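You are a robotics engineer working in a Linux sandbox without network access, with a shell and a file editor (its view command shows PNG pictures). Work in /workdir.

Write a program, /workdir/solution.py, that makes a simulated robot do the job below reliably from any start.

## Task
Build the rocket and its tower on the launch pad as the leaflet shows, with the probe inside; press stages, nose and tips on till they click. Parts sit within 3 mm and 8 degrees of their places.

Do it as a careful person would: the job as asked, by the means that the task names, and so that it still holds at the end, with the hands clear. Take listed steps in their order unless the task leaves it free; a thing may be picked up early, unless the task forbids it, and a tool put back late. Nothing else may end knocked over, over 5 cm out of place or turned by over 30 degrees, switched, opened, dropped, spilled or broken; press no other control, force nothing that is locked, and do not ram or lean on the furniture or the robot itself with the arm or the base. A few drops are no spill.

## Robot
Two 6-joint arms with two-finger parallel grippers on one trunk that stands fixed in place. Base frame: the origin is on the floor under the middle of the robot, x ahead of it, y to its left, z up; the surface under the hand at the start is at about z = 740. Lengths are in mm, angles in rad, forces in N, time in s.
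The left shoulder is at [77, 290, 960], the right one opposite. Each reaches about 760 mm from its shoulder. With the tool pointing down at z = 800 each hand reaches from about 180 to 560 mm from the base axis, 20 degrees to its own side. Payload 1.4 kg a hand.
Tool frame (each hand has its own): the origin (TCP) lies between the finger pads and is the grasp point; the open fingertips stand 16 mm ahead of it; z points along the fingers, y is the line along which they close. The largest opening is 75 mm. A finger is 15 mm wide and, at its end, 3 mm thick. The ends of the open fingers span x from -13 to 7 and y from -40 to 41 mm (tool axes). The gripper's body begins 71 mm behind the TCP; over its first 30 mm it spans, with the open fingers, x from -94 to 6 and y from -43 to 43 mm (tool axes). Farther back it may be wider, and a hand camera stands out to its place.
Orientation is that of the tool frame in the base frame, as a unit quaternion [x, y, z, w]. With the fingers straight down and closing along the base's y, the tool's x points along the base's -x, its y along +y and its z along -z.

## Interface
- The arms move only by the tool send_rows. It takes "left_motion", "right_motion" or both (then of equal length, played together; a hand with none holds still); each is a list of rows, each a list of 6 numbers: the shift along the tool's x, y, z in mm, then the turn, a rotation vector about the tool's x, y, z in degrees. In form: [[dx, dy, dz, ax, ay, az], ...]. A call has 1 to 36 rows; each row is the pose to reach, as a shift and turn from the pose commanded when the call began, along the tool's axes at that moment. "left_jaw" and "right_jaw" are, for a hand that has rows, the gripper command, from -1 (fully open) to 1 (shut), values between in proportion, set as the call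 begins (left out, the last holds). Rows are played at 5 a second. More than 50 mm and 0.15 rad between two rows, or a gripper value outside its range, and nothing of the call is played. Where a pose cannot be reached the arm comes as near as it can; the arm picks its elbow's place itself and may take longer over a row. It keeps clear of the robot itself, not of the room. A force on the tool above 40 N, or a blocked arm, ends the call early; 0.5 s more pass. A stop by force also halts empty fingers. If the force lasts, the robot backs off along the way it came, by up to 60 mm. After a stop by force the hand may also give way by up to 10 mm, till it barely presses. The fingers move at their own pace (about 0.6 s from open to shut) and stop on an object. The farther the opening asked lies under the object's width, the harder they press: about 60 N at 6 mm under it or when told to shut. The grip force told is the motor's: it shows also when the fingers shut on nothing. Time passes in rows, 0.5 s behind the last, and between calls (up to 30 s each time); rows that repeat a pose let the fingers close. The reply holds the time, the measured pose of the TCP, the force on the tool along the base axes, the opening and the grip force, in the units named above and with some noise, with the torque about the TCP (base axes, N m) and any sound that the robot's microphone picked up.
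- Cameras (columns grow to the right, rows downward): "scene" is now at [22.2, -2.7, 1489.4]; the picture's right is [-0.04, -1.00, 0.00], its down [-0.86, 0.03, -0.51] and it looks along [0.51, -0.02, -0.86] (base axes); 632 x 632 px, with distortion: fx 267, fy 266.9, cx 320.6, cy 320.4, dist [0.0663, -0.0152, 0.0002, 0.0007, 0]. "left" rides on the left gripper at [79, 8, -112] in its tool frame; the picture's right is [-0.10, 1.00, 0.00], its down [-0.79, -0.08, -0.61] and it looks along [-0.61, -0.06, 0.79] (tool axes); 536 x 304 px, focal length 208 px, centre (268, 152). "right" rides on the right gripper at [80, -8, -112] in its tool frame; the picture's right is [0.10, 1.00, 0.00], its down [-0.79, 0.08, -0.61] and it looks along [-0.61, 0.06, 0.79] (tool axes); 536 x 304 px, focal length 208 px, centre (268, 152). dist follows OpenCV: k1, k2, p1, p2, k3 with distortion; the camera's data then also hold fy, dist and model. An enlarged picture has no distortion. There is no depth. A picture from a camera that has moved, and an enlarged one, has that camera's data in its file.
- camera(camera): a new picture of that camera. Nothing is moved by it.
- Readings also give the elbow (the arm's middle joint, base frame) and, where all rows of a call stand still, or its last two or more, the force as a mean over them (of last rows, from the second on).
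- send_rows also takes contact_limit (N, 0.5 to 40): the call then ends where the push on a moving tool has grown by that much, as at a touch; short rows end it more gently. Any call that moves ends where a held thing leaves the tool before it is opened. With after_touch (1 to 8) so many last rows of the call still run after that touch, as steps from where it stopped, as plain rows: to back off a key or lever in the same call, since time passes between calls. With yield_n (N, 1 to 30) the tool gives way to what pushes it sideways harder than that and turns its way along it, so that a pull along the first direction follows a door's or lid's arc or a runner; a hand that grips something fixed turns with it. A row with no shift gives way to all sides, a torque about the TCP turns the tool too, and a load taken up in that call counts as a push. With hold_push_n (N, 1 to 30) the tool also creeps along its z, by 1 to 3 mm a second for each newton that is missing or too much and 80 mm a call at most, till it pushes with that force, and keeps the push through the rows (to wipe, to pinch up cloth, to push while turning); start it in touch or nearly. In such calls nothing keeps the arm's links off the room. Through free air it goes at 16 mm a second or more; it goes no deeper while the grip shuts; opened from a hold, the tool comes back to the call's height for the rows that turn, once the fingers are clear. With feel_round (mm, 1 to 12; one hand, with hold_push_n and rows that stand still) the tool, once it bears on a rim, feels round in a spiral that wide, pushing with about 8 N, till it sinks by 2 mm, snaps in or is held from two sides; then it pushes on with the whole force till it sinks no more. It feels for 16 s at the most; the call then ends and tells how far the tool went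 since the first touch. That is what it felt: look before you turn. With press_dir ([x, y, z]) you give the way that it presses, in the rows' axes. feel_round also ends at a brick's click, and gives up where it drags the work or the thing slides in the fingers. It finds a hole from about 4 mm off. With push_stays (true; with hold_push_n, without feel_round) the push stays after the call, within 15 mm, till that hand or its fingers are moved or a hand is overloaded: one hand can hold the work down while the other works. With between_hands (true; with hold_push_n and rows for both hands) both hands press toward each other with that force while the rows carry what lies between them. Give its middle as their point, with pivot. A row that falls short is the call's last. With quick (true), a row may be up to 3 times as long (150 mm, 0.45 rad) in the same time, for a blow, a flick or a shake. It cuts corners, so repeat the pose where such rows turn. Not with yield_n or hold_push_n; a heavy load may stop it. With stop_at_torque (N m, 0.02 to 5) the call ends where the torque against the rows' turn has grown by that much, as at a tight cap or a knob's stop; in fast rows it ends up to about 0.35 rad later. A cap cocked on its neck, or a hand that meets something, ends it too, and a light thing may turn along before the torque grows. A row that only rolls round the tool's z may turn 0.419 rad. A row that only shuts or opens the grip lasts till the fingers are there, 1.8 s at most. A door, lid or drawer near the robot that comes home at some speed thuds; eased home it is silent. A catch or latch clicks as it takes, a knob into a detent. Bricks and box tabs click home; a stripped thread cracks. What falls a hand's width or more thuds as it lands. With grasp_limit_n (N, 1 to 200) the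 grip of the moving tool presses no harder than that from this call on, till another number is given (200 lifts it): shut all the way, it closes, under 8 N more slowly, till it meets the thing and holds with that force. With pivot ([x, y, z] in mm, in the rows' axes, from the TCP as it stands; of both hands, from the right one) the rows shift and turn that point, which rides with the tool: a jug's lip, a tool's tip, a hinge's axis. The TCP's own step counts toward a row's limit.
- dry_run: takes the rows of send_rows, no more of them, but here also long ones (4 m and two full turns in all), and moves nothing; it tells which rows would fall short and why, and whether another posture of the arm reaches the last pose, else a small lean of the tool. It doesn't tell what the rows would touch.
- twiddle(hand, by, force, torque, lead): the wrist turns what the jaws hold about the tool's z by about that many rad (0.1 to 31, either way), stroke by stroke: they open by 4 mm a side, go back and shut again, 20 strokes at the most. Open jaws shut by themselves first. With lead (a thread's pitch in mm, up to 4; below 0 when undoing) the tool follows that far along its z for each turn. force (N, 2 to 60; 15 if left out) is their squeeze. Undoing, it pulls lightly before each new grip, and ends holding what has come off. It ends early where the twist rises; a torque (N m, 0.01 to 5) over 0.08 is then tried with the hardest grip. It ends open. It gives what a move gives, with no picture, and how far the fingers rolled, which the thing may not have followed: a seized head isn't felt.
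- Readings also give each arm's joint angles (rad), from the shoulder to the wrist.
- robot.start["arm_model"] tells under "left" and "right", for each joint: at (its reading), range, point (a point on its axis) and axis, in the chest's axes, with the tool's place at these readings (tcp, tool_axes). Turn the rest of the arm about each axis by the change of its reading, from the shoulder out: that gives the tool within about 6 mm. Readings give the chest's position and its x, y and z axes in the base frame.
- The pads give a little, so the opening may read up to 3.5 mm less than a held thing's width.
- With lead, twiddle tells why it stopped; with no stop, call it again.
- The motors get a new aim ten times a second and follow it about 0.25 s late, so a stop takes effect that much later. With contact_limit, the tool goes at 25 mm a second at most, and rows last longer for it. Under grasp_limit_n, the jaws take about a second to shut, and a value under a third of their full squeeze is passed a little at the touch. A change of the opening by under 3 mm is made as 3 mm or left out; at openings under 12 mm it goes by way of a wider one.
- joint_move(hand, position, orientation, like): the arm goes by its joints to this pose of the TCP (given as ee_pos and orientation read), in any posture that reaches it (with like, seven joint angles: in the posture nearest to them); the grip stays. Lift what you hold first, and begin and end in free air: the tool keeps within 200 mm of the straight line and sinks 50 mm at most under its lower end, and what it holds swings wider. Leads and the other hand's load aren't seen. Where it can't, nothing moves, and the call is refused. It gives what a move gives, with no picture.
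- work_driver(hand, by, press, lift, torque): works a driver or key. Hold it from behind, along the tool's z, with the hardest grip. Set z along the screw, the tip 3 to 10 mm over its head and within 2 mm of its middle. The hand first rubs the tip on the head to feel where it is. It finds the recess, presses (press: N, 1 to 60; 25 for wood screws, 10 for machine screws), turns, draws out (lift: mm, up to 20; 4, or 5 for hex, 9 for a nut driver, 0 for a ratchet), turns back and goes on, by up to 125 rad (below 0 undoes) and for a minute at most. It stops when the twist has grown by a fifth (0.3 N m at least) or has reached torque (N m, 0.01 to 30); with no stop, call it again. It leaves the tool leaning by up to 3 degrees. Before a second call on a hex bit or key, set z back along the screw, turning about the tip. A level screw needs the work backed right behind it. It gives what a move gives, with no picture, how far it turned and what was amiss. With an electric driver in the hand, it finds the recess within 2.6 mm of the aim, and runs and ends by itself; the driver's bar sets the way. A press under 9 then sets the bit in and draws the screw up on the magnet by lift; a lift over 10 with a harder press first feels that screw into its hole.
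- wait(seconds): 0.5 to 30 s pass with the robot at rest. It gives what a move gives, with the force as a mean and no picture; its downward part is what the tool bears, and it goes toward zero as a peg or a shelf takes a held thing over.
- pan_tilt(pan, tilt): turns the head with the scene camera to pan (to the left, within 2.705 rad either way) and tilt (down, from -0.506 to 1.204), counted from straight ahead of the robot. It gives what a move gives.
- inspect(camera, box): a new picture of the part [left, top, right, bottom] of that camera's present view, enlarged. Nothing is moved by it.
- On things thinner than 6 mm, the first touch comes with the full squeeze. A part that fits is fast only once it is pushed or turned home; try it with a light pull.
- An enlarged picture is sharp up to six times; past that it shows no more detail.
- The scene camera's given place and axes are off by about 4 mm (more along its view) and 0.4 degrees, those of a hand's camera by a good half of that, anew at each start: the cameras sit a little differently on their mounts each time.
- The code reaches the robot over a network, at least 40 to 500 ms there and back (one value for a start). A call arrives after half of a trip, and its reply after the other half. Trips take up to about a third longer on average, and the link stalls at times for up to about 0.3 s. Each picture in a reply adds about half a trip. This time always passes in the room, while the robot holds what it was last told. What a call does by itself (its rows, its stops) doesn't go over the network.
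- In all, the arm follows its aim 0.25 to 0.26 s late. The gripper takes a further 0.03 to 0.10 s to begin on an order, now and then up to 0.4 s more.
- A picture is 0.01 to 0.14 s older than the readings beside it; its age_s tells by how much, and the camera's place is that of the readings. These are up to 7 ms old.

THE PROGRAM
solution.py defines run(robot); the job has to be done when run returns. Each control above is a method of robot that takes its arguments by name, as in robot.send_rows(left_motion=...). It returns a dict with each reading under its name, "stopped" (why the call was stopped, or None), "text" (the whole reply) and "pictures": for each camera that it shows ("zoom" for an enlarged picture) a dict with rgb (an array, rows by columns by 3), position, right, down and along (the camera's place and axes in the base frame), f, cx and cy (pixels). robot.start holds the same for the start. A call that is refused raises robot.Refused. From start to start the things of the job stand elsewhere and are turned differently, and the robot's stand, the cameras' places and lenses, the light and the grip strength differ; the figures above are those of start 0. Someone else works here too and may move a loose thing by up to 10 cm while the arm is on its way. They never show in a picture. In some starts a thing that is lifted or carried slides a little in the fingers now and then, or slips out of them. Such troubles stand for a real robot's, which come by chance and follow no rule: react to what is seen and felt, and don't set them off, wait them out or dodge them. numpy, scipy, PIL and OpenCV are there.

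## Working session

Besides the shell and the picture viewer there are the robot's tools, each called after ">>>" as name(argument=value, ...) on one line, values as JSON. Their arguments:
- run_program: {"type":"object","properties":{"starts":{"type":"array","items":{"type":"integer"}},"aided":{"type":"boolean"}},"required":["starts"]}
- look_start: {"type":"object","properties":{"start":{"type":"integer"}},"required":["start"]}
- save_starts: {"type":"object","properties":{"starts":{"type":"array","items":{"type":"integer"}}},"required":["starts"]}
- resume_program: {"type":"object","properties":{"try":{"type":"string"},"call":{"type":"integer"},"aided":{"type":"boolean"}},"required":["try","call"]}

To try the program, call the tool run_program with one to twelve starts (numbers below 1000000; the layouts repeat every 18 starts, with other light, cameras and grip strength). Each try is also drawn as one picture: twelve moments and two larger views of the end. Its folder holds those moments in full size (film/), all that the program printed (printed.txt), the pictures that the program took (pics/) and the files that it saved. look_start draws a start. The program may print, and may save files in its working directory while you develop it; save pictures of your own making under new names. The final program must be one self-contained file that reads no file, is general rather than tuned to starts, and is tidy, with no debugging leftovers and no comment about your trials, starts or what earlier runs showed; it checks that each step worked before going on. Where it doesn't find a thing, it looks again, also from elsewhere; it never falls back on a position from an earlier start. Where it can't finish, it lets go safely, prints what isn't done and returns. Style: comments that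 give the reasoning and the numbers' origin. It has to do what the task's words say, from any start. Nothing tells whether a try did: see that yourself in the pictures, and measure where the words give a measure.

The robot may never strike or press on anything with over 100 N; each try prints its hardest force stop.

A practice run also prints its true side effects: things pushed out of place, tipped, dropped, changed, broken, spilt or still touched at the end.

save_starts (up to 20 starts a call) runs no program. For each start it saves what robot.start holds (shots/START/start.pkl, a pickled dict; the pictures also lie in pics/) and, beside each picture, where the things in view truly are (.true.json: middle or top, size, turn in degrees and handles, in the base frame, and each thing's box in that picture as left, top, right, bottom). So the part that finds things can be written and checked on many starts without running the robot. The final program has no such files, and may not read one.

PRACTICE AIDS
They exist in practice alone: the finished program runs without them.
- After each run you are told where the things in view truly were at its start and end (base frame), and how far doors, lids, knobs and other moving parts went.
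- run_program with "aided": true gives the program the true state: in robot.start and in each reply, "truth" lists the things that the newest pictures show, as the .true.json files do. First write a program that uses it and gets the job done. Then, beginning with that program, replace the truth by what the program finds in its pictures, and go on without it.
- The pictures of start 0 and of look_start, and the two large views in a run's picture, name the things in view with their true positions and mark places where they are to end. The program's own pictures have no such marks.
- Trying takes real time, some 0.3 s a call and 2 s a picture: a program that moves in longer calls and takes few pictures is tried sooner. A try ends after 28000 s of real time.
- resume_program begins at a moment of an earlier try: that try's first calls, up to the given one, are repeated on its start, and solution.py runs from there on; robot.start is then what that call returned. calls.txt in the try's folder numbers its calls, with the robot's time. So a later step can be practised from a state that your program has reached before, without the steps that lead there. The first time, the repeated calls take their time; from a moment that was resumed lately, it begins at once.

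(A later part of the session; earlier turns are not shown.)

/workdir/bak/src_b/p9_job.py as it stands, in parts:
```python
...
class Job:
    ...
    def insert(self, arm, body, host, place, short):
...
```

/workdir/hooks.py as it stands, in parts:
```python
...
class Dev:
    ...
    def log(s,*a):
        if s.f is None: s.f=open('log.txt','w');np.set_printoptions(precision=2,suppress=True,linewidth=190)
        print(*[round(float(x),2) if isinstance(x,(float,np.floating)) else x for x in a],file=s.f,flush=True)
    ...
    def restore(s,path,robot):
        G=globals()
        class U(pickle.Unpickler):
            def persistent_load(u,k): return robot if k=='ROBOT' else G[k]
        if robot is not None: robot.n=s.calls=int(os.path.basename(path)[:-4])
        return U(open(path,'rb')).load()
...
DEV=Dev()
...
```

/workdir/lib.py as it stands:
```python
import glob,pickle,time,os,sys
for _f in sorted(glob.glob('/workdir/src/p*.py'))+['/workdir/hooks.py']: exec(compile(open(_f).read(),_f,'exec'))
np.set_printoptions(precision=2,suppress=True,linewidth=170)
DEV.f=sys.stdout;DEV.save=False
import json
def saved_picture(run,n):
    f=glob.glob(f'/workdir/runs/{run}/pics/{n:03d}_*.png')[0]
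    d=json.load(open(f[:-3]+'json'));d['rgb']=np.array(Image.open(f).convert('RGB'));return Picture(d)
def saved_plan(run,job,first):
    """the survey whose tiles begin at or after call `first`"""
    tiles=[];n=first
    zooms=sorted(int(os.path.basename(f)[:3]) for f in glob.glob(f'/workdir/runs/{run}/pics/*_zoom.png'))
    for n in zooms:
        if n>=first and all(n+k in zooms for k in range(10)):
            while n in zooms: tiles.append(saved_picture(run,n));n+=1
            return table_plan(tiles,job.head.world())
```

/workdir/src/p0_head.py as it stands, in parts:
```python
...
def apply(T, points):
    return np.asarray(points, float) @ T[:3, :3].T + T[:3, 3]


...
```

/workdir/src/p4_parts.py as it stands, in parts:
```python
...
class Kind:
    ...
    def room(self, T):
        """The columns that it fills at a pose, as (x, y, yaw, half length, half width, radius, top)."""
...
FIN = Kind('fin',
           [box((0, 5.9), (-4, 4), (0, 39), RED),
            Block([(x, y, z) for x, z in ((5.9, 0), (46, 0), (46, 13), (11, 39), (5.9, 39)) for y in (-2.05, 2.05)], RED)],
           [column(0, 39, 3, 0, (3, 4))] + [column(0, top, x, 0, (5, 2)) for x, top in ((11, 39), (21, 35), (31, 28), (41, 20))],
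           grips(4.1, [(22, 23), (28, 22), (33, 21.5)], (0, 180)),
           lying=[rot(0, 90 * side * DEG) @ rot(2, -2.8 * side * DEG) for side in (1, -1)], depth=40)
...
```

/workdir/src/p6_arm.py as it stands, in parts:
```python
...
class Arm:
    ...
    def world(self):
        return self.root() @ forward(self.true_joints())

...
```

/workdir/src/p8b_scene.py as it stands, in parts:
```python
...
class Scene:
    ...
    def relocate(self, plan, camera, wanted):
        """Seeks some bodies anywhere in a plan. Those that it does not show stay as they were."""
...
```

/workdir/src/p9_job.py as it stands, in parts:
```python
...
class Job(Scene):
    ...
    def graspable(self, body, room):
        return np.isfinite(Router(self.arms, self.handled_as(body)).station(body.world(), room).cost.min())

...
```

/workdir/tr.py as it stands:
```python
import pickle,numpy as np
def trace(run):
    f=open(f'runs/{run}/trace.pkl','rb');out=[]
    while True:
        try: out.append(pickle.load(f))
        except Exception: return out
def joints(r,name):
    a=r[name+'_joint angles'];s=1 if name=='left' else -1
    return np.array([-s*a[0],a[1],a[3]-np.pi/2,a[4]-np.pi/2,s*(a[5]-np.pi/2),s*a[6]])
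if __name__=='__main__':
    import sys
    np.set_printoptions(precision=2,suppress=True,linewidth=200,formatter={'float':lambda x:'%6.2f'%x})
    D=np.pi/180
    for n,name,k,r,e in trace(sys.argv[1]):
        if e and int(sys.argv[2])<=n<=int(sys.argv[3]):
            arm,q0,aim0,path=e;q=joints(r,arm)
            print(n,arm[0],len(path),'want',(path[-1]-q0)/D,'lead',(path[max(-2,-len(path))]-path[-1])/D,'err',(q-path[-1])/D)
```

>>> run_program(starts=[67,68,71,56,72,73,74,75], aided=true)

```text
start 67: the program ran to its end; ended at 399 s after 213 calls; force stops 0; side effects: none; picture: runs/039_start67/film.png
truly, at the start (base frame, mm): rocket tail middle [570.0, 344.0, 774.0], turned -101.0 degrees; rocket fin middle [436.0, 158.0, 766.0], turned -1.0 degrees; rocket fin middle [435.0, 122.0, 766.0], turned -1.0 degrees; rocket fin middle [434.0, 86.0, 766.0], turned -1.0 degrees; rocket fin middle [433.0, 50.0, 766.0], turned -1.0 degrees; space probe middle [384.0, 263.0, 755.0], turned -5.0 degrees; side booster middle [506.0, 210.0, 777.0], turned -43.0 degrees; side booster middle [402.0, -1.0, 777.0], turned -103.0 degrees; side booster middle [579.0, -209.0, 777.0], turned 98.0 degrees; side booster middle [690.0, -45.0, 777.0], turned -73.0 degrees; launch tower middle [687.0, 201.0, 817.0], turned -68.0 degrees; tower arm middle [612.0, -86.0, 746.0], turned 174.0 degrees; lower tank middle [415.0, 467.0, 767.0], turned 87.0 degrees; tapered collar middle [332.0, 366.0, 755.0], turned -138.0 degrees; upper tank middle [489.0, 288.0, 759.0], turned -42.0 degrees; nose cone middle [690.0, 340.0, 758.0], turned 83.0 degrees
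truly, at the end (base frame, mm): rocket tail middle [560.0, 30.0, 787.0], turned 180.0 degrees; rocket fin middle [560.0, -6.0, 791.0], turned -90.0 degrees; rocket fin middle [560.0, 67.0, 791.0], turned 90.0 degrees; rocket fin middle [596.0, 31.0, 791.0], turned 0.0 degrees; rocket fin middle [435.0, 27.0, 752.0], turned -4.0 degrees; space probe middle [384.0, 263.0, 755.0], turned -5.0 degrees; side booster middle [506.0, 210.0, 777.0], turned -43.0 degrees; side booster middle [402.0, -2.0, 777.0], turned -103.0 degrees; side booster middle [579.0, -209.0, 777.0], turned 98.0 degrees; side booster middle [690.0, -45.0, 777.0], turned -73.0 degrees; launch tower middle [687.0, 201.0, 817.0], turned -68.0 degrees; tower arm middle [612.0, -86.0, 746.0], turned 174.0 degrees; lower tank middle [415.0, 467.0, 767.0], turned 87.0 degrees; tapered collar middle [332.0, 366.0, 755.0], turned -138.0 degrees; upper tank middle [489.0, 288.0, 759.0], turned -42.0 degrees; nose cone middle [690.0, 340.0, 758.0], turned 83.0 degrees
Setback: dropped
Setback: the fin is not in the hand
Setback: no way is found to fit the fin
Setback: no way is found to fit the fin
Setback: no way is found to fit the fin
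Setback: no way is found to fit the fin
Not done: fin, booster, booster, booster, booster, tip, tip, tip, tip, lower tank, collar, upper tank, probe, nose, tower, tower arm

start 68: the program ran to its end; ended at 494 s after 290 calls; force stops 0; side effects: none; picture: runs/039_start68/film.png
truly, at the start (base frame, mm): rocket tail middle [386.0, 240.0, 774.0], turned 155.0 degrees; rocket fin middle [347.0, 121.0, 766.0], turned -5.0 degrees; rocket fin middle [344.0, 85.0, 766.0], turned -5.0 degrees; rocket fin middle [341.0, 49.0, 766.0], turned -5.0 degrees; rocket fin middle [338.0, 13.0, 766.0], turned -5.0 degrees; space probe middle [303.0, 319.0, 755.0], turned -147.0 degrees; side booster middle [362.0, -260.0, 777.0], turned -122.0 degrees; side booster middle [658.0, -42.0, 777.0], turned -34.0 degrees; side booster middle [653.0, -248.0, 777.0], turned 180.0 degrees; side booster middle [350.0, -63.0, 777.0], turned 170.0 degrees; launch tower middle [463.0, 241.0, 817.0], turned -78.0 degrees; tower arm middle [643.0, -120.0, 746.0], turned 8.0 degrees; lower tank middle [338.0, 476.0, 767.0], turned -2.0 degrees; tapered collar middle [575.0, 326.0, 755.0], turned 167.0 degrees; upper tank middle [676.0, 74.0, 759.0], turned -180.0 degrees; nose cone middle [430.0, 470.0, 758.0], turned 42.0 degrees
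truly, at the end (base frame, mm): rocket tail middle [510.0, 31.0, 787.0], turned 1.0 degrees; rocket fin middle [510.0, -5.0, 791.0], turned -89.0 degrees; rocket fin middle [345.0, 103.0, 754.0], turned 6.0 degrees; rocket fin middle [509.0, 67.0, 791.0], turned 91.0 degrees; rocket fin middle [546.0, 32.0, 791.0], turned 1.0 degrees; space probe middle [303.0, 319.0, 755.0], turned -147.0 degrees; side booster middle [362.0, -260.0, 777.0], turned -122.0 degrees; side booster middle [658.0, -42.0, 777.0], turned -34.0 degrees; side booster middle [653.0, -248.0, 777.0], turned 180.0 degrees; side booster middle [350.0, -63.0, 777.0], turned 170.0 degrees; launch tower middle [463.0, 241.0, 817.0], turned -78.0 degrees; tower arm middle [643.0, -120.0, 746.0], turned 8.0 degrees; lower tank middle [338.0, 476.0, 767.0], turned -2.0 degrees; tapered collar middle [575.0, 326.0, 755.0], turned 167.0 degrees; upper tank middle [676.0, 74.0, 759.0], turned -180.0 degrees; nose cone middle [430.0, 470.0, 758.0], turned 42.0 degrees
Setback: the tail does not show in the hand
Setback: the left arm did not get where it was sent
Setback: the left arm did not get where it was sent
Setback: the left arm did not get where it was sent
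Setback: dropped
Setback: the fin is not in the hand
Setback: dropped
Setback: the fin is not in the hand
Setback: the fin is not between the fingers
Setback: the fin is not where it was
Setback: no way is found to fit the fin
Setback: no way is found to fit the fin
Setback: no way is found to fit the fin
Setback: no way is found to fit the fin
Not done: fin, booster, booster, booster, booster, tip, tip, tip, tip, lower tank, collar, upper tank, probe, nose, tower, tower arm

start 71: the program ran to its end; ended at 1219 s after 465 calls; force stops 0; side effects: none; picture: runs/039_start71/film.png
truly, at the start (base frame, mm): rocket tail middle [491.0, 234.0, 774.0], turned -70.0 degrees; rocket fin middle [417.0, 113.0, 766.0], turned 2.0 degrees; rocket fin middle [419.0, 77.0, 766.0], turned 2.0 degrees; rocket fin middle [420.0, 41.0, 766.0], turned 2.0 degrees; rocket fin middle [421.0, 5.0, 766.0], turned 2.0 degrees; space probe middle [609.0, 323.0, 755.0], turned -19.0 degrees; side booster middle [361.0, 233.0, 777.0], turned -9.0 degrees; side booster middle [646.0, -273.0, 777.0], turned -26.0 degrees; side booster middle [379.0, -79.0, 777.0], turned -31.0 degrees; side booster middle [732.0, -44.0, 777.0], turned 90.0 degrees; launch tower middle [580.0, 207.0, 817.0], turned -114.0 degrees; tower arm middle [551.0, -124.0, 746.0], turned 155.0 degrees; lower tank middle [482.0, 458.0, 767.0], turned 15.0 degrees; tapered collar middle [351.0, 435.0, 755.0], turned -102.0 degrees; upper tank middle [399.0, 323.0, 759.0], turned -117.0 degrees; nose cone middle [687.0, 202.0, 758.0], turned 16.0 degrees
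truly, at the end (base frame, mm): rocket tail middle [560.0, 31.0, 787.0], turned -90.0 degrees; rocket fin middle [560.0, 67.0, 791.0], turned 90.0 degrees; rocket fin middle [561.0, -6.0, 791.0], turned -90.0 degrees; space probe middle [609.0, 323.0, 755.0], turned -19.0 degrees; side booster middle [361.0, 233.0, 777.0], turned -9.0 degrees; side booster middle [646.0, -273.0, 777.0], turned -26.0 degrees; side booster middle [379.0, -79.0, 777.0], turned -31.0 degrees; side booster middle [732.0, -44.0, 777.0], turned 90.0 degrees; launch tower middle [580.0, 207.0, 817.0], turned -114.0 degrees; tower arm middle [551.0, -124.0, 746.0], turned 155.0 degrees; lower tank middle [482.0, 458.0, 767.0], turned 15.0 degrees; tapered collar middle [351.0, 435.0, 755.0], turned -102.0 degrees; upper tank middle [399.0, 323.0, 759.0], turned -117.0 degrees; nose cone middle [341.0, -190.0, 758.0], turned -118.0 degrees; booster tip middle [443.0, -237.0, 754.0], turned -28.0 degrees; booster tip middle [447.0, -100.0, 754.0], turned -119.0 degrees
Setback: the nose is not between the fingers
Setback: the tail is not where it was
Setback: dropped
Setback: the fin is not in the hand
Setback: no way is found to fit the fin
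Setback: no way is found to fit the fin
Setback: no way is found to fit the fin
Setback: no way is found to fit the fin
Not done: fin, booster, booster, booster, booster, tip, tip, tip, tip, lower tank, collar, upper tank, probe, nose, tower, tower arm

start 56: the program ran to its end; ended at 452 s after 242 calls; force stops 0; side effects: none; picture: runs/039_start56/film.png
truly, at the start (base frame, mm): rocket tail middle [414.0, 274.0, 774.0], turned -117.0 degrees; rocket fin middle [388.0, 50.0, 766.0], turned 5.0 degrees; rocket fin middle [391.0, 14.0, 766.0], turned 5.0 degrees; rocket fin middle [395.0, -22.0, 766.0], turned 5.0 degrees; rocket fin middle [398.0, -58.0, 766.0], turned 5.0 degrees; space probe middle [571.0, 379.0, 755.0], turned -130.0 degrees; side booster middle [442.0, 187.0, 777.0], turned -172.0 degrees; side booster middle [478.0, -358.0, 777.0], turned -128.0 degrees; side booster middle [629.0, -155.0, 777.0], turned 139.0 degrees; side booster middle [439.0, -185.0, 777.0], turned 38.0 degrees; launch tower middle [604.0, 164.0, 817.0], turned -110.0 degrees; tower arm middle [514.0, -181.0, 746.0], turned -143.0 degrees; lower tank middle [579.0, 248.0, 767.0], turned 119.0 degrees; tapered collar middle [372.0, 355.0, 755.0], turned 100.0 degrees; upper tank middle [373.0, 174.0, 759.0], turned 162.0 degrees; booster tip middle [388.0, -177.0, 754.0], turned 104.0 degrees
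truly, at the end (base frame, mm): rocket tail middle [560.0, -19.0, 787.0], turned -91.0 degrees; rocket fin middle [560.0, 17.0, 791.0], turned 89.0 degrees; rocket fin middle [596.0, -20.0, 791.0], turned -1.0 degrees; rocket fin middle [439.0, 56.0, 746.0], turned 79.0 degrees; rocket fin middle [558.0, -56.0, 792.0], turned -91.0 degrees; space probe middle [571.0, 379.0, 755.0], turned -130.0 degrees; side booster middle [442.0, 187.0, 777.0], turned -172.0 degrees; side booster middle [478.0, -358.0, 777.0], turned -128.0 degrees; side booster middle [629.0, -155.0, 777.0], turned 139.0 degrees; side booster middle [439.0, -185.0, 777.0], turned 38.0 degrees; launch tower middle [604.0, 164.0, 817.0], turned -110.0 degrees; tower arm middle [514.0, -181.0, 746.0], turned -143.0 degrees; lower tank middle [579.0, 248.0, 767.0], turned 119.0 degrees; tapered collar middle [372.0, 355.0, 755.0], turned 100.0 degrees; upper tank middle [373.0, 174.0, 759.0], turned 162.0 degrees; nose cone middle [629.0, 362.0, 758.0], turned -114.0 degrees
Setback: dropped
Setback: the fin is not in the hand
Setback: no way is found to fit the fin
Setback: no way is found to fit the fin
Setback: no way is found to fit the fin
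Setback: no way is found to fit the fin
Not done: fin, booster, booster, booster, booster, tip, tip, tip, tip, lower tank, collar, upper tank, probe, nose, tower, tower arm

start 72: the program ran to its end; ended at 531 s after 241 calls; force stops 0; side effects: none; picture: runs/039_start72/film.png
truly, at the start (base frame, mm): rocket tail middle [321.0, 264.0, 774.0], turned -50.0 degrees; rocket fin middle [381.0, 17.0, 766.0], turned -15.0 degrees; rocket fin middle [372.0, -18.0, 766.0], turned -15.0 degrees; rocket fin middle [363.0, -53.0, 766.0], turned -15.0 degrees; rocket fin middle [354.0, -88.0, 766.0], turned -15.0 degrees; space probe middle [571.0, 192.0, 755.0], turned 36.0 degrees; side booster middle [638.0, -51.0, 777.0], turned 109.0 degrees; side booster middle [394.0, -323.0, 777.0], turned -126.0 degrees; side booster middle [360.0, -242.0, 777.0], turned 161.0 degrees; side booster middle [346.0, -148.0, 777.0], turned -145.0 degrees; launch tower middle [558.0, 149.0, 817.0], turned -85.0 degrees; tower arm middle [683.0, 4.0, 746.0], turned 11.0 degrees; lower tank middle [483.0, 416.0, 767.0], turned 57.0 degrees; tapered collar middle [440.0, 100.0, 755.0], turned -103.0 degrees; upper tank middle [342.0, 87.0, 759.0], turned -152.0 degrees; nose cone middle [682.0, 130.0, 758.0], turned -60.0 degrees
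truly, at the end (base frame, mm): rocket tail middle [510.0, -69.0, 787.0], turned 0.0 degrees; rocket fin middle [509.0, -33.0, 791.0], turned 90.0 degrees; rocket fin middle [357.0, -69.0, 763.0], turned -19.0 degrees; rocket fin middle [352.0, -91.0, 766.0], turned -15.0 degrees; space probe middle [571.0, 192.0, 755.0], turned 36.0 degrees; side booster middle [587.0, -457.0, 777.0], turned 78.0 degrees; side booster middle [394.0, -323.0, 777.0], turned -126.0 degrees; side booster middle [360.0, -242.0, 777.0], turned 161.0 degrees; side booster middle [346.0, -148.0, 777.0], turned -145.0 degrees; launch tower middle [451.0, 238.0, 817.0], turned -106.0 degrees; tower arm middle [389.0, 202.0, 746.0], turned 45.0 degrees; lower tank middle [483.0, 416.0, 767.0], turned 57.0 degrees; tapered collar middle [440.0, 100.0, 755.0], turned -103.0 degrees; upper tank middle [342.0, 87.0, 759.0], turned -152.0 degrees; nose cone middle [682.0, 130.0, 758.0], turned -60.0 degrees; booster tip middle [447.0, -381.0, 754.0], turned 110.0 degrees
Setback: dropped
Setback: the tail is not in the hand
Setback: dropped
Setback: the fin is not in the hand
Setback: the fin is not between the fingers
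Setback: no way is found to fit the fin
Setback: no way is found to fit the fin
Setback: no way is found to fit the fin
Setback: no way is found to fit the fin
Not done: fin, fin, booster, booster, booster, booster, tip, tip, tip, tip, lower tank, collar, upper tank, probe, nose, tower, tower arm

start 73: the program ran to its end; ended at 920 s after 462 calls; force stops 0; side effects: none; picture: runs/039_start73/film.png
truly, at the start (base frame, mm): rocket tail middle [572.0, 213.0, 774.0], turned 104.0 degrees; rocket fin middle [257.0, -30.0, 766.0], turned 3.0 degrees; rocket fin middle [259.0, -66.0, 766.0], turned 3.0 degrees; rocket fin middle [261.0, -102.0, 766.0], turned 3.0 degrees; rocket fin middle [262.0, -138.0, 766.0], turned 3.0 degrees; space probe middle [321.0, 286.0, 755.0], turned 7.0 degrees; side booster middle [591.0, 21.0, 777.0], turned 64.0 degrees; side booster middle [365.0, -322.0, 777.0], turned -29.0 degrees; side booster middle [465.0, -183.0, 777.0], turned 54.0 degrees; side booster middle [349.0, -235.0, 777.0], turned 104.0 degrees; launch tower middle [389.0, 141.0, 817.0], turned -123.0 degrees; tower arm middle [500.0, -271.0, 746.0], turned -80.0 degrees; lower tank middle [323.0, 206.0, 767.0], turned -141.0 degrees; tapered collar middle [483.0, 237.0, 755.0], turned 127.0 degrees; upper tank middle [367.0, 403.0, 759.0], turned -17.0 degrees; nose cone middle [579.0, -71.0, 758.0], turned -125.0 degrees
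truly, at the end (base frame, mm): rocket tail middle [460.0, -69.0, 787.0], turned 89.0 degrees; rocket fin middle [257.0, -30.0, 766.0], turned 3.0 degrees; rocket fin middle [259.0, -66.0, 766.0], turned 3.0 degrees; rocket fin middle [261.0, -102.0, 766.0], turned 3.0 degrees; rocket fin middle [265.0, -157.0, 751.0], turned -2.0 degrees; space probe middle [321.0, 286.0, 755.0], turned 7.0 degrees; side booster middle [591.0, 21.0, 777.0], turned 64.0 degrees; side booster middle [365.0, -322.0, 777.0], turned -29.0 degrees; side booster middle [465.0, -183.0, 777.0], turned 54.0 degrees; side booster middle [349.0, -235.0, 777.0], turned 104.0 degrees; launch tower middle [389.0, 141.0, 817.0], turned -123.0 degrees; tower arm middle [500.0, -271.0, 746.0], turned -80.0 degrees; lower tank middle [323.0, 206.0, 767.0], turned -141.0 degrees; tapered collar middle [483.0, 237.0, 755.0], turned 127.0 degrees; upper tank middle [367.0, 403.0, 759.0], turned -17.0 degrees; nose cone middle [579.0, -71.0, 758.0], turned -125.0 degrees
Setback: dropped
Setback: the fin is not in the hand
Setback: the fin is not where it was
Setback: the fin is not where it was
Setback: the fin is not where it was
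Setback: the fin is not where it was
Setback: the fin is not where it was
Setback: the fin is not where it was
Setback: the fin is not where it was
Setback: the fin is not where it was
Setback: the fin is not where it was
Setback: the fin is not where it was
Setback: the fin is not where it was
Setback: the fin is not where it was
Setback: the fin is not where it was
Setback: the fin is not where it was
Setback: the fin is not where it was
Setback: the fin is not where it was
Setback: the fin is not where it was
Setback: the fin is not where it was
Setback: the fin is not where it was
Setback: the fin is not where it was
Setback: the fin is not where it was
Not done: fin, fin, fin, fin, booster, booster, booster, booster, tip, tip, tip, tip, lower tank, collar, upper tank, probe, nose, tower, tower arm

start 74: the program ran to its end; ended at 447 s after 105 calls; force stops 0; side effects: rocket tail on the floor; picture: runs/039_start74/film.png
truly, at the start (base frame, mm): rocket tail middle [414.0, 274.0, 774.0], turned -117.0 degrees; rocket fin middle [388.0, 50.0, 766.0], turned 5.0 degrees; rocket fin middle [391.0, 14.0, 766.0], turned 5.0 degrees; rocket fin middle [395.0, -22.0, 766.0], turned 5.0 degrees; rocket fin middle [398.0, -58.0, 766.0], turned 5.0 degrees; side booster middle [442.0, 187.0, 777.0], turned -172.0 degrees; side booster middle [478.0, -358.0, 777.0], turned -128.0 degrees; side booster middle [629.0, -155.0, 777.0], turned 139.0 degrees; side booster middle [439.0, -185.0, 777.0], turned 38.0 degrees; launch tower middle [604.0, 164.0, 817.0], turned -110.0 degrees; tower arm middle [514.0, -181.0, 746.0], turned -143.0 degrees; lower tank middle [579.0, 248.0, 767.0], turned 119.0 degrees; tapered collar middle [372.0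, 355.0, 755.0], turned 100.0 degrees; upper tank middle [373.0, 174.0, 759.0], turned 162.0 degrees; nose cone middle [629.0, 362.0, 758.0], turned -114.0 degrees; booster tip middle [388.0, -177.0, 754.0], turned 104.0 degrees
truly, at the end (base frame, mm): rocket fin middle [388.0, 50.0, 766.0], turned 5.0 degrees; rocket fin middle [391.0, 14.0, 766.0], turned 5.0 degrees; rocket fin middle [395.0, -22.0, 766.0], turned 5.0 degrees; rocket fin middle [398.0, -58.0, 766.0], turned 5.0 degrees; space probe middle [571.0, 379.0, 755.0], turned -130.0 degrees; side booster middle [442.0, 187.0, 777.0], turned -172.0 degrees; side booster middle [478.0, -358.0, 777.0], turned -128.0 degrees; side booster middle [629.0, -155.0, 777.0], turned 139.0 degrees; side booster middle [439.0, -185.0, 777.0], turned 38.0 degrees; launch tower middle [604.0, 164.0, 817.0], turned -110.0 degrees; tower arm middle [514.0, -181.0, 746.0], turned -143.0 degrees; lower tank middle [579.0, 248.0, 767.0], turned 119.0 degrees; tapered collar middle [372.0, 355.0, 755.0], turned 100.0 degrees; upper tank middle [373.0, 174.0, 759.0], turned 162.0 degrees; nose cone middle [629.0, 362.0, 758.0], turned -114.0 degrees; booster tip middle [388.0, -177.0, 754.0], turned 104.0 degrees
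Setback: dropped
Setback: the tail is not in the hand
Setback: no way is found to fit the tail
Setback: no way is found to fit the tail
Setback: no way is found to fit the tail
Setback: no way is found to fit the tail
Not done: tail, fin, fin, fin, fin, booster, booster, booster, booster, tip, tip, tip, tip, lower tank, collar, upper tank, probe, nose, tower, tower arm

start 75: the program ran to its end; ended at 477 s after 241 calls; force stops 0; side effects: none; picture: runs/039_start75/film.png
truly, at the start (base frame, mm): rocket tail middle [393.0, 367.0, 774.0], turned 170.0 degrees; rocket fin middle [359.0, -21.0, 766.0], turned 9.0 degrees; rocket fin middle [365.0, -56.0, 766.0], turned 9.0 degrees; rocket fin middle [370.0, -92.0, 766.0], turned 9.0 degrees; rocket fin middle [376.0, -128.0, 766.0], turned 9.0 degrees; space probe middle [414.0, 128.0, 755.0], turned 142.0 degrees; side booster middle [428.0, -266.0, 777.0], turned 51.0 degrees; side booster middle [621.0, -9.0, 777.0], turned -119.0 degrees; side booster middle [357.0, -266.0, 777.0], turned 15.0 degrees; side booster middle [394.0, -332.0, 777.0], turned 106.0 degrees; launch tower middle [607.0, 119.0, 817.0], turned -114.0 degrees; tower arm middle [543.0, -222.0, 746.0], turned -34.0 degrees; lower tank middle [576.0, 392.0, 767.0], turned -126.0 degrees; tapered collar middle [320.0, 121.0, 755.0], turned -90.0 degrees; upper tank middle [628.0, 179.0, 759.0], turned 27.0 degrees; nose cone middle [507.0, 156.0, 758.0], turned -142.0 degrees
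truly, at the end (base frame, mm): rocket tail middle [510.0, -69.0, 787.0], turned -179.0 degrees; rocket fin middle [343.0, -30.0, 754.0], turned 8.0 degrees; rocket fin middle [348.0, -105.0, 752.0], turned -60.0 degrees; rocket fin middle [509.0, -33.0, 791.0], turned 91.0 degrees; space probe middle [414.0, 128.0, 755.0], turned 142.0 degrees; side booster middle [428.0, -266.0, 777.0], turned 51.0 degrees; side booster middle [621.0, -9.0, 777.0], turned -119.0 degrees; side booster middle [357.0, -266.0, 777.0], turned 15.0 degrees; side booster middle [394.0, -332.0, 777.0], turned 106.0 degrees; launch tower middle [607.0, 119.0, 817.0], turned -114.0 degrees; tower arm middle [543.0, -222.0, 746.0], turned -34.0 degrees; lower tank middle [576.0, 392.0, 767.0], turned -126.0 degrees; tapered collar middle [320.0, 121.0, 755.0], turned -90.0 degrees; upper tank middle [628.0, 179.0, 759.0], turned 27.0 degrees; nose cone middle [507.0, 156.0, 758.0], turned -142.0 degrees; booster tip middle [338.0, -386.0, 754.0], turned 178.0 degrees
Setback: dropped
Setback: the tail is not in the hand
Setback: dropped
Setback: the fin is not in the hand
Setback: dropped
Setback: the fin is not in the hand
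Setback: no way is found to fit the fin
Setback: no way is found to fit the fin
Setback: no way is found to fit the fin
Not done: fin, fin, booster, booster, booster, booster, tip, tip, tip, tip, lower tank, collar, upper tank, probe, nose, tower, tower arm
```

```bash
cd /workdir; cat > tmp/t67.py <<'E'
import sys;sys.path.insert(0,'/workdir')
from lib import *
ims=[]
for run,(x,y) in zip(['67','68','56','72','73','75','71'],[(435,50),(345,80),(420,20),(360,-60),(262,-130),(350,-70),(420,40)]):
    run='039_start'+run
    cks=sorted(int(f[:-4]) for f in os.listdir(f'runs/{run}/ck'))
    job=DEV.restore(f'runs/{run}/ck/{cks[-1]}.pkl',None)
    zooms=sorted(int(os.path.basename(f)[:3]) for f in glob.glob(f'/workdir/runs/{run}/pics/*_zoom.png'))
    firsts=[n for n in zooms if n-1 not in zooms and all(n+k in zooms for k in range(10))]
    plan=saved_plan(run,job,firsts[-1])
    u,v=700-y,870-x
    ims.append(cv2.resize(plan.rgb.clip(0,255).astype('u1')[v-60:v+60,u-80:u+80],None,fx=2.2,fy=2.2,interpolation=cv2.INTER_CUBIC))
    print(run,firsts,[l for l in open(f'runs/{run}/log.txt') if 'DROP' in l or ('found fin' in l)][:4])
ims.append(0*ims[0])
Image.fromarray(np.vstack([np.hstack(ims[:4]),np.hstack(ims[4:])])).save('tmp/m.png')
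E
OMP_NUM_THREADS=1 python3 tmp/t67.py | sed 's/  */ /g' | cut -c1-300
```

```text
039_start67 [6, 235] ['== DROP fin [411.46 51.23 861.19] call 197\n', ' found fin [416.25 53.96 745.64] -0.04 was -\n']
039_start68 [6, 154] ['== DROP fin [327.33 39.99 842.23] call 125\n', ' found fin [321.97 49.02 740. ] 1.0 was -\n', '== DROP fin [333.45 78.94 840.69] call 192\n', ' found fin [327.08 79.79 744.29] -0.0 was -\n']
039_start56 [6, 265] ['== DROP fin [449.48 105.14 819.07] call 226\n', ' found fin [448.79 28.87 744.29] -0.0 was -\n']
039_start72 [6, 125] ['== DROP tail [334.74 263.66 858.56] call 96\n', '== DROP fin [355.38 -42.67 887.19] call 224\n', ' found fin [345.23 -47.37 744.29] 0.0 was -\n', ' found fin [339.41 -89.66 740. ] 1.0 was [333.9 -84.66 746.01]\n']
039_start73 [6, 98, 118, 138, 158, 179, 199, 218, 239, 258, 277, 296, 316, 335, 354, 374, 393, 412, 431, 451, 469, 488] ['== DROP fin [ 248.58 -131.06 873.04] call 74\n', ' found fin [ 271.84 -144.48 740. ] 1.0 was -\n']
039_start75 [6, 58, 208, 252] ['== DROP tail [400.08 366.04 858.19] call 40\n', '== DROP fin [343.68 -17.91 880.98] call 174\n', ' found fin [357.15 -24.33 744.29] -0.0 was -\n', '== DROP fin [349.69 -53.98 929.7 ] call 215\n']
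039_start71 [6, 342, 405] ['== DROP fin [383.71 -2.27 820.65] call 239\n']
```

View /workdir/tmp/m.png

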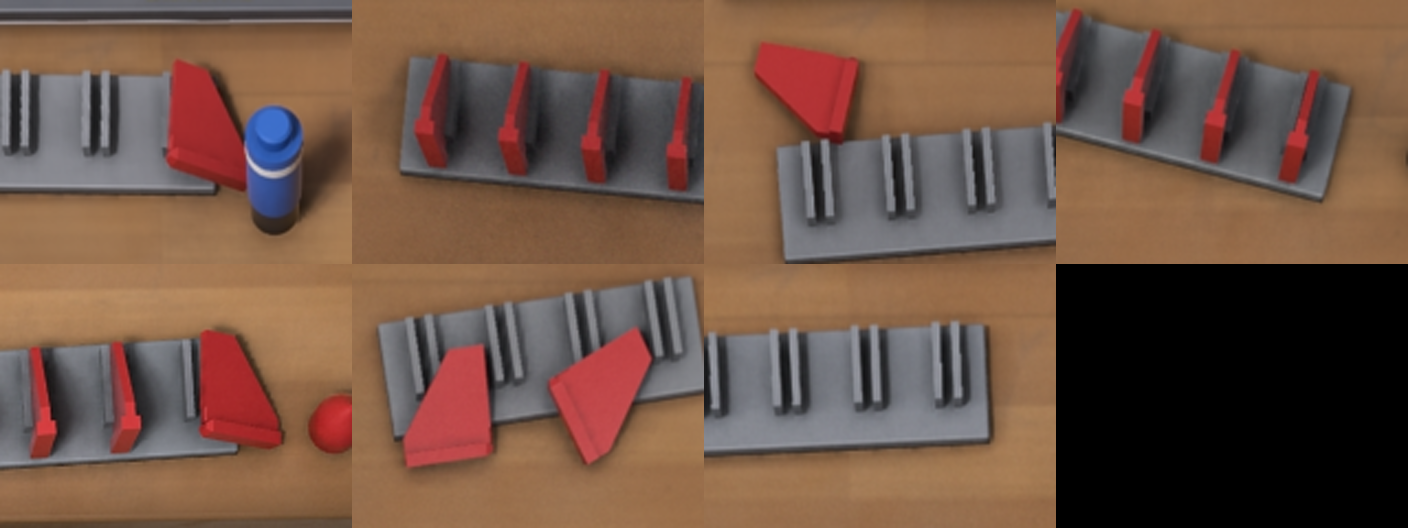

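```bash
cd /workdir; cat > tmp/t68.py <<'E'
import sys;sys.path.insert(0,'/workdir')
from lib import *
from tr import trace
from multiprocessing import Pool
np.set_printoptions(precision=1,suppress=True,linewidth=200)
def one(run):
    import io;DEV.f=io.StringIO()
    run='039_start'+run
    cks=sorted(int(f[:-4]) for f in os.listdir(f'runs/{run}/ck'))
    job=DEV.restore(f'runs/{run}/ck/{cks[-1]}.pkl',None)
    zooms=sorted(int(os.path.basename(f)[:3]) for f in glob.glob(f'/workdir/runs/{run}/pics/*_zoom.png'))
    firsts=[n for n in zooms if n-1 not in zooms and all(n+k in zooms for k in range(10))]
    plan=saved_plan(run,job,firsts[-1])
    truth={}
    for n,nm,k,r,e in trace(run):
        if k.get('camera')=='scene':
            for t in r.get('truth',[]):
                if 'fin' in t['name'] and t['tilt']>10: truth[tuple(t['centre'])]=t['tilt']
    fins=[b for b in job.stock if b.kind is FIN and b.parent is None]
    for b in fins: b.lost=True
    t=time.time();job.relocate(plan,job.head,fins);out=f'{run} {time.time()-t:.0f}s truth {truth}'
    for b in fins:
        if not b.lost:
            T=b.world();out+=f'\n    {apply(T,(23,0,19.5))} tilt {np.degrees(np.arccos(T[2,2])):.0f} slope {np.degrees(np.arcsin(T[2,0])):.0f} {np.round(b.last,2)} graspable {job.graspable(b,job.room(b))}'
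    return out
with Pool(2) as p:
    for o in p.map(one,sys.argv[1:]): print(o)
E
OMP_NUM_THREADS=1 python3 tmp/t68.py 67 56 73 75 71; grep -v "travel\|  pic \|hover\|slide \|stops so far" runs/039_start68/log.txt | sed -n '18,34p' | sed 's/  */ /g' | cut -c1-200
```

```text
039_start67 1s truth {(435.0, 27.0, 752.0): 117}
    [418.5  35.  759.5] tilt 0 slope -0 [43.   0.4  0.1] graspable True
039_start56 2s truth {(439.0, 56.0, 746.0): 80}
    [434.8  55.7 743. ] tilt 91 slope -3 [57.   0.8  0.2] graspable False
039_start73 2s truth {(265.0, -157.0, 751.0): 115}
    [ 262.1 -159.6  743.2] tilt 90 slope -3 [78.   0.4  0.3] graspable False
039_start75 2s truth {(344.0, -30.0, 754.0): 90, (343.0, -30.0, 754.0): 90, (348.0, -105.0, 752.0): 109}
    [ 344.8 -107.2  743. ] tilt 90 slope -2 [68.   0.5  0.5] graspable False
039_start71 1s truth {(209.0, 26.0, 49.0): 90}
 found booster [ 650.38 -251.19 740. ] 1.0 was -
== step 0 pick tail left cost 0.61 lean 30 at [382. 239. 786.] seat short 0 t 163 call 27
 centred after 4 [ 0.17 -0.24 0.19 -0.03 -0.11 1.59]
 gripped 47.1
 lifted True [-0.52 1.3 -0.52 1.78 -0.75 -0.18] 46.8
== step 0 deliver tail left cost 0.12 lean 31 at [509. 32. 797.] seat short 0 t 178 call 40
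!! SETBACK the tail does not show in the hand
== recover []
== step 0 deliver tail left cost 9.38 lean 31 at [587. 459. 786.] table short 0.0 t 193 call 45
!! SETBACK the left arm did not get where it was sent
== recover []
== step 0 deliver tail left cost 9.4 lean 31 at [ 289. -158. 786.] table short 0.0 t 210 call 55
!! SETBACK the left arm did not get where it was sent
== recover []
== step 0 deliver tail left cost 9.55 lean 31 at [407. 340. 786.] table short 0.0 t 228 call 64
 slid tail 0.45 0.96 [ 3.51 1.62 0.27 -1.88 4.13 -21.21]
!! SETBACK the left arm did not get where it was sent
```

```bash
cd /workdir; ls; wc -l src/*.py; ls runs | tail -30; cat mk2.sh; cat body.py; cat body_drop.py
```

```text
__pycache__
bak
body.py
body_drop.py
boxfit.py
bundle.py
dev.py
dims.py
ed.py
exp1.py
exp2.py
exp3.py
exp4.py
exp5.py
exp6.py
hooks.py
kin.py
kin_test.py
lib.py
m.py
mk.sh
mk2.sh
mont.py
pics
plot.py
pv.py
replay.py
resume.sh
runs
sc.py
shots
solution.py
src
start0
t1.py
t10.py
t11.py
t2.py
t20.py
t21.py
t22.py
t23.py
t24.py
t25.py
t26.py
t27.py
t28.py
t29.py
t3.py
t30.py
t31.py
t32.py
t33.py
t34.py
t35.py
t36.py
t37.py
t38.py
t39.py
t4.py
t40.py
t41.py
t5.py
t6.py
t7.py
t8.py
t9.py
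tiles
tj.py
tmp
tools.py
tr.py
truth.py
turnfit.py
v.sh
    78 src/p0_head.py
   162 src/p1_shapes.py
   120 src/p2_kinematics.py
   162 src/p3_edges.py
   201 src/p4_parts.py
   179 src/p5_belief.py
   309 src/p6_arm.py
   251 src/p7_plan.py
   225 src/p8_find.py
   291 src/p8b_scene.py
   710 src/p9_job.py
  2688 total
035_start41
036_start54
036_start55
036_start57
036_start58
036_start59
036_start60
036_start65
036_start66
037_start65
038_start56
038_start61
038_start62
038_start63
038_start64
038_start67
038_start68
038_start69
038_start70
038_start71
038_start76
038_start83
039_start56
039_start67
039_start68
039_start71
039_start72
039_start73
039_start74
039_start75
#!/bin/bash
cd /workdir; cat src/p*.py hooks.py $1 > solution.py; python3 -m py_compile solution.py
def run(robot):
    job=Job(Spy(robot))
    try:
        job.work();job.finish()
    except Exception:
        DEV.log(traceback.format_exc());raise
    DEV.log('end',DEV.clock())
def run(robot):
    job=Job(Spy(robot))
    rng=np.random.default_rng(int(robot.start['left_ee_pos'][0]*10)+int(robot.start['right_ee_pos'][1]*10)%97+SEED)
    send=Arm.send;dropped=[]
    def sender(arm,aims,**options):
        import inspect
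        body=arm.held
        if body and len(aims)>14 and inspect.stack()[2].function=='move' and body not in dropped and len(dropped)<MOST and rng.random()<CHANCE.get(body.kind.name,CHANCE['*']):
            dropped.append(body);k=int(rng.integers(3,6))
            send(arm,aims[:k]);DEV.log('== DROP',body.kind.name,body.world()[:3,3],'call',DEV.calls)
            send(arm,aims[k:k+3],**arm.jaw(arm.opening+10))
            arm.aim,arm.in_step=arm.q,False;arm.resync();arm.slipped=True
            raise Mishap('dropped')
        return send(arm,aims,**options)
    Arm.send=sender
    try:
        job.work();job.finish()
    except Exception:
        DEV.log(traceback.format_exc());raise
    DEV.log('end',DEV.clock())
SEED=1;MOST=5;CHANCE={'*':.25,'fin':.25,'tail':.3}
```

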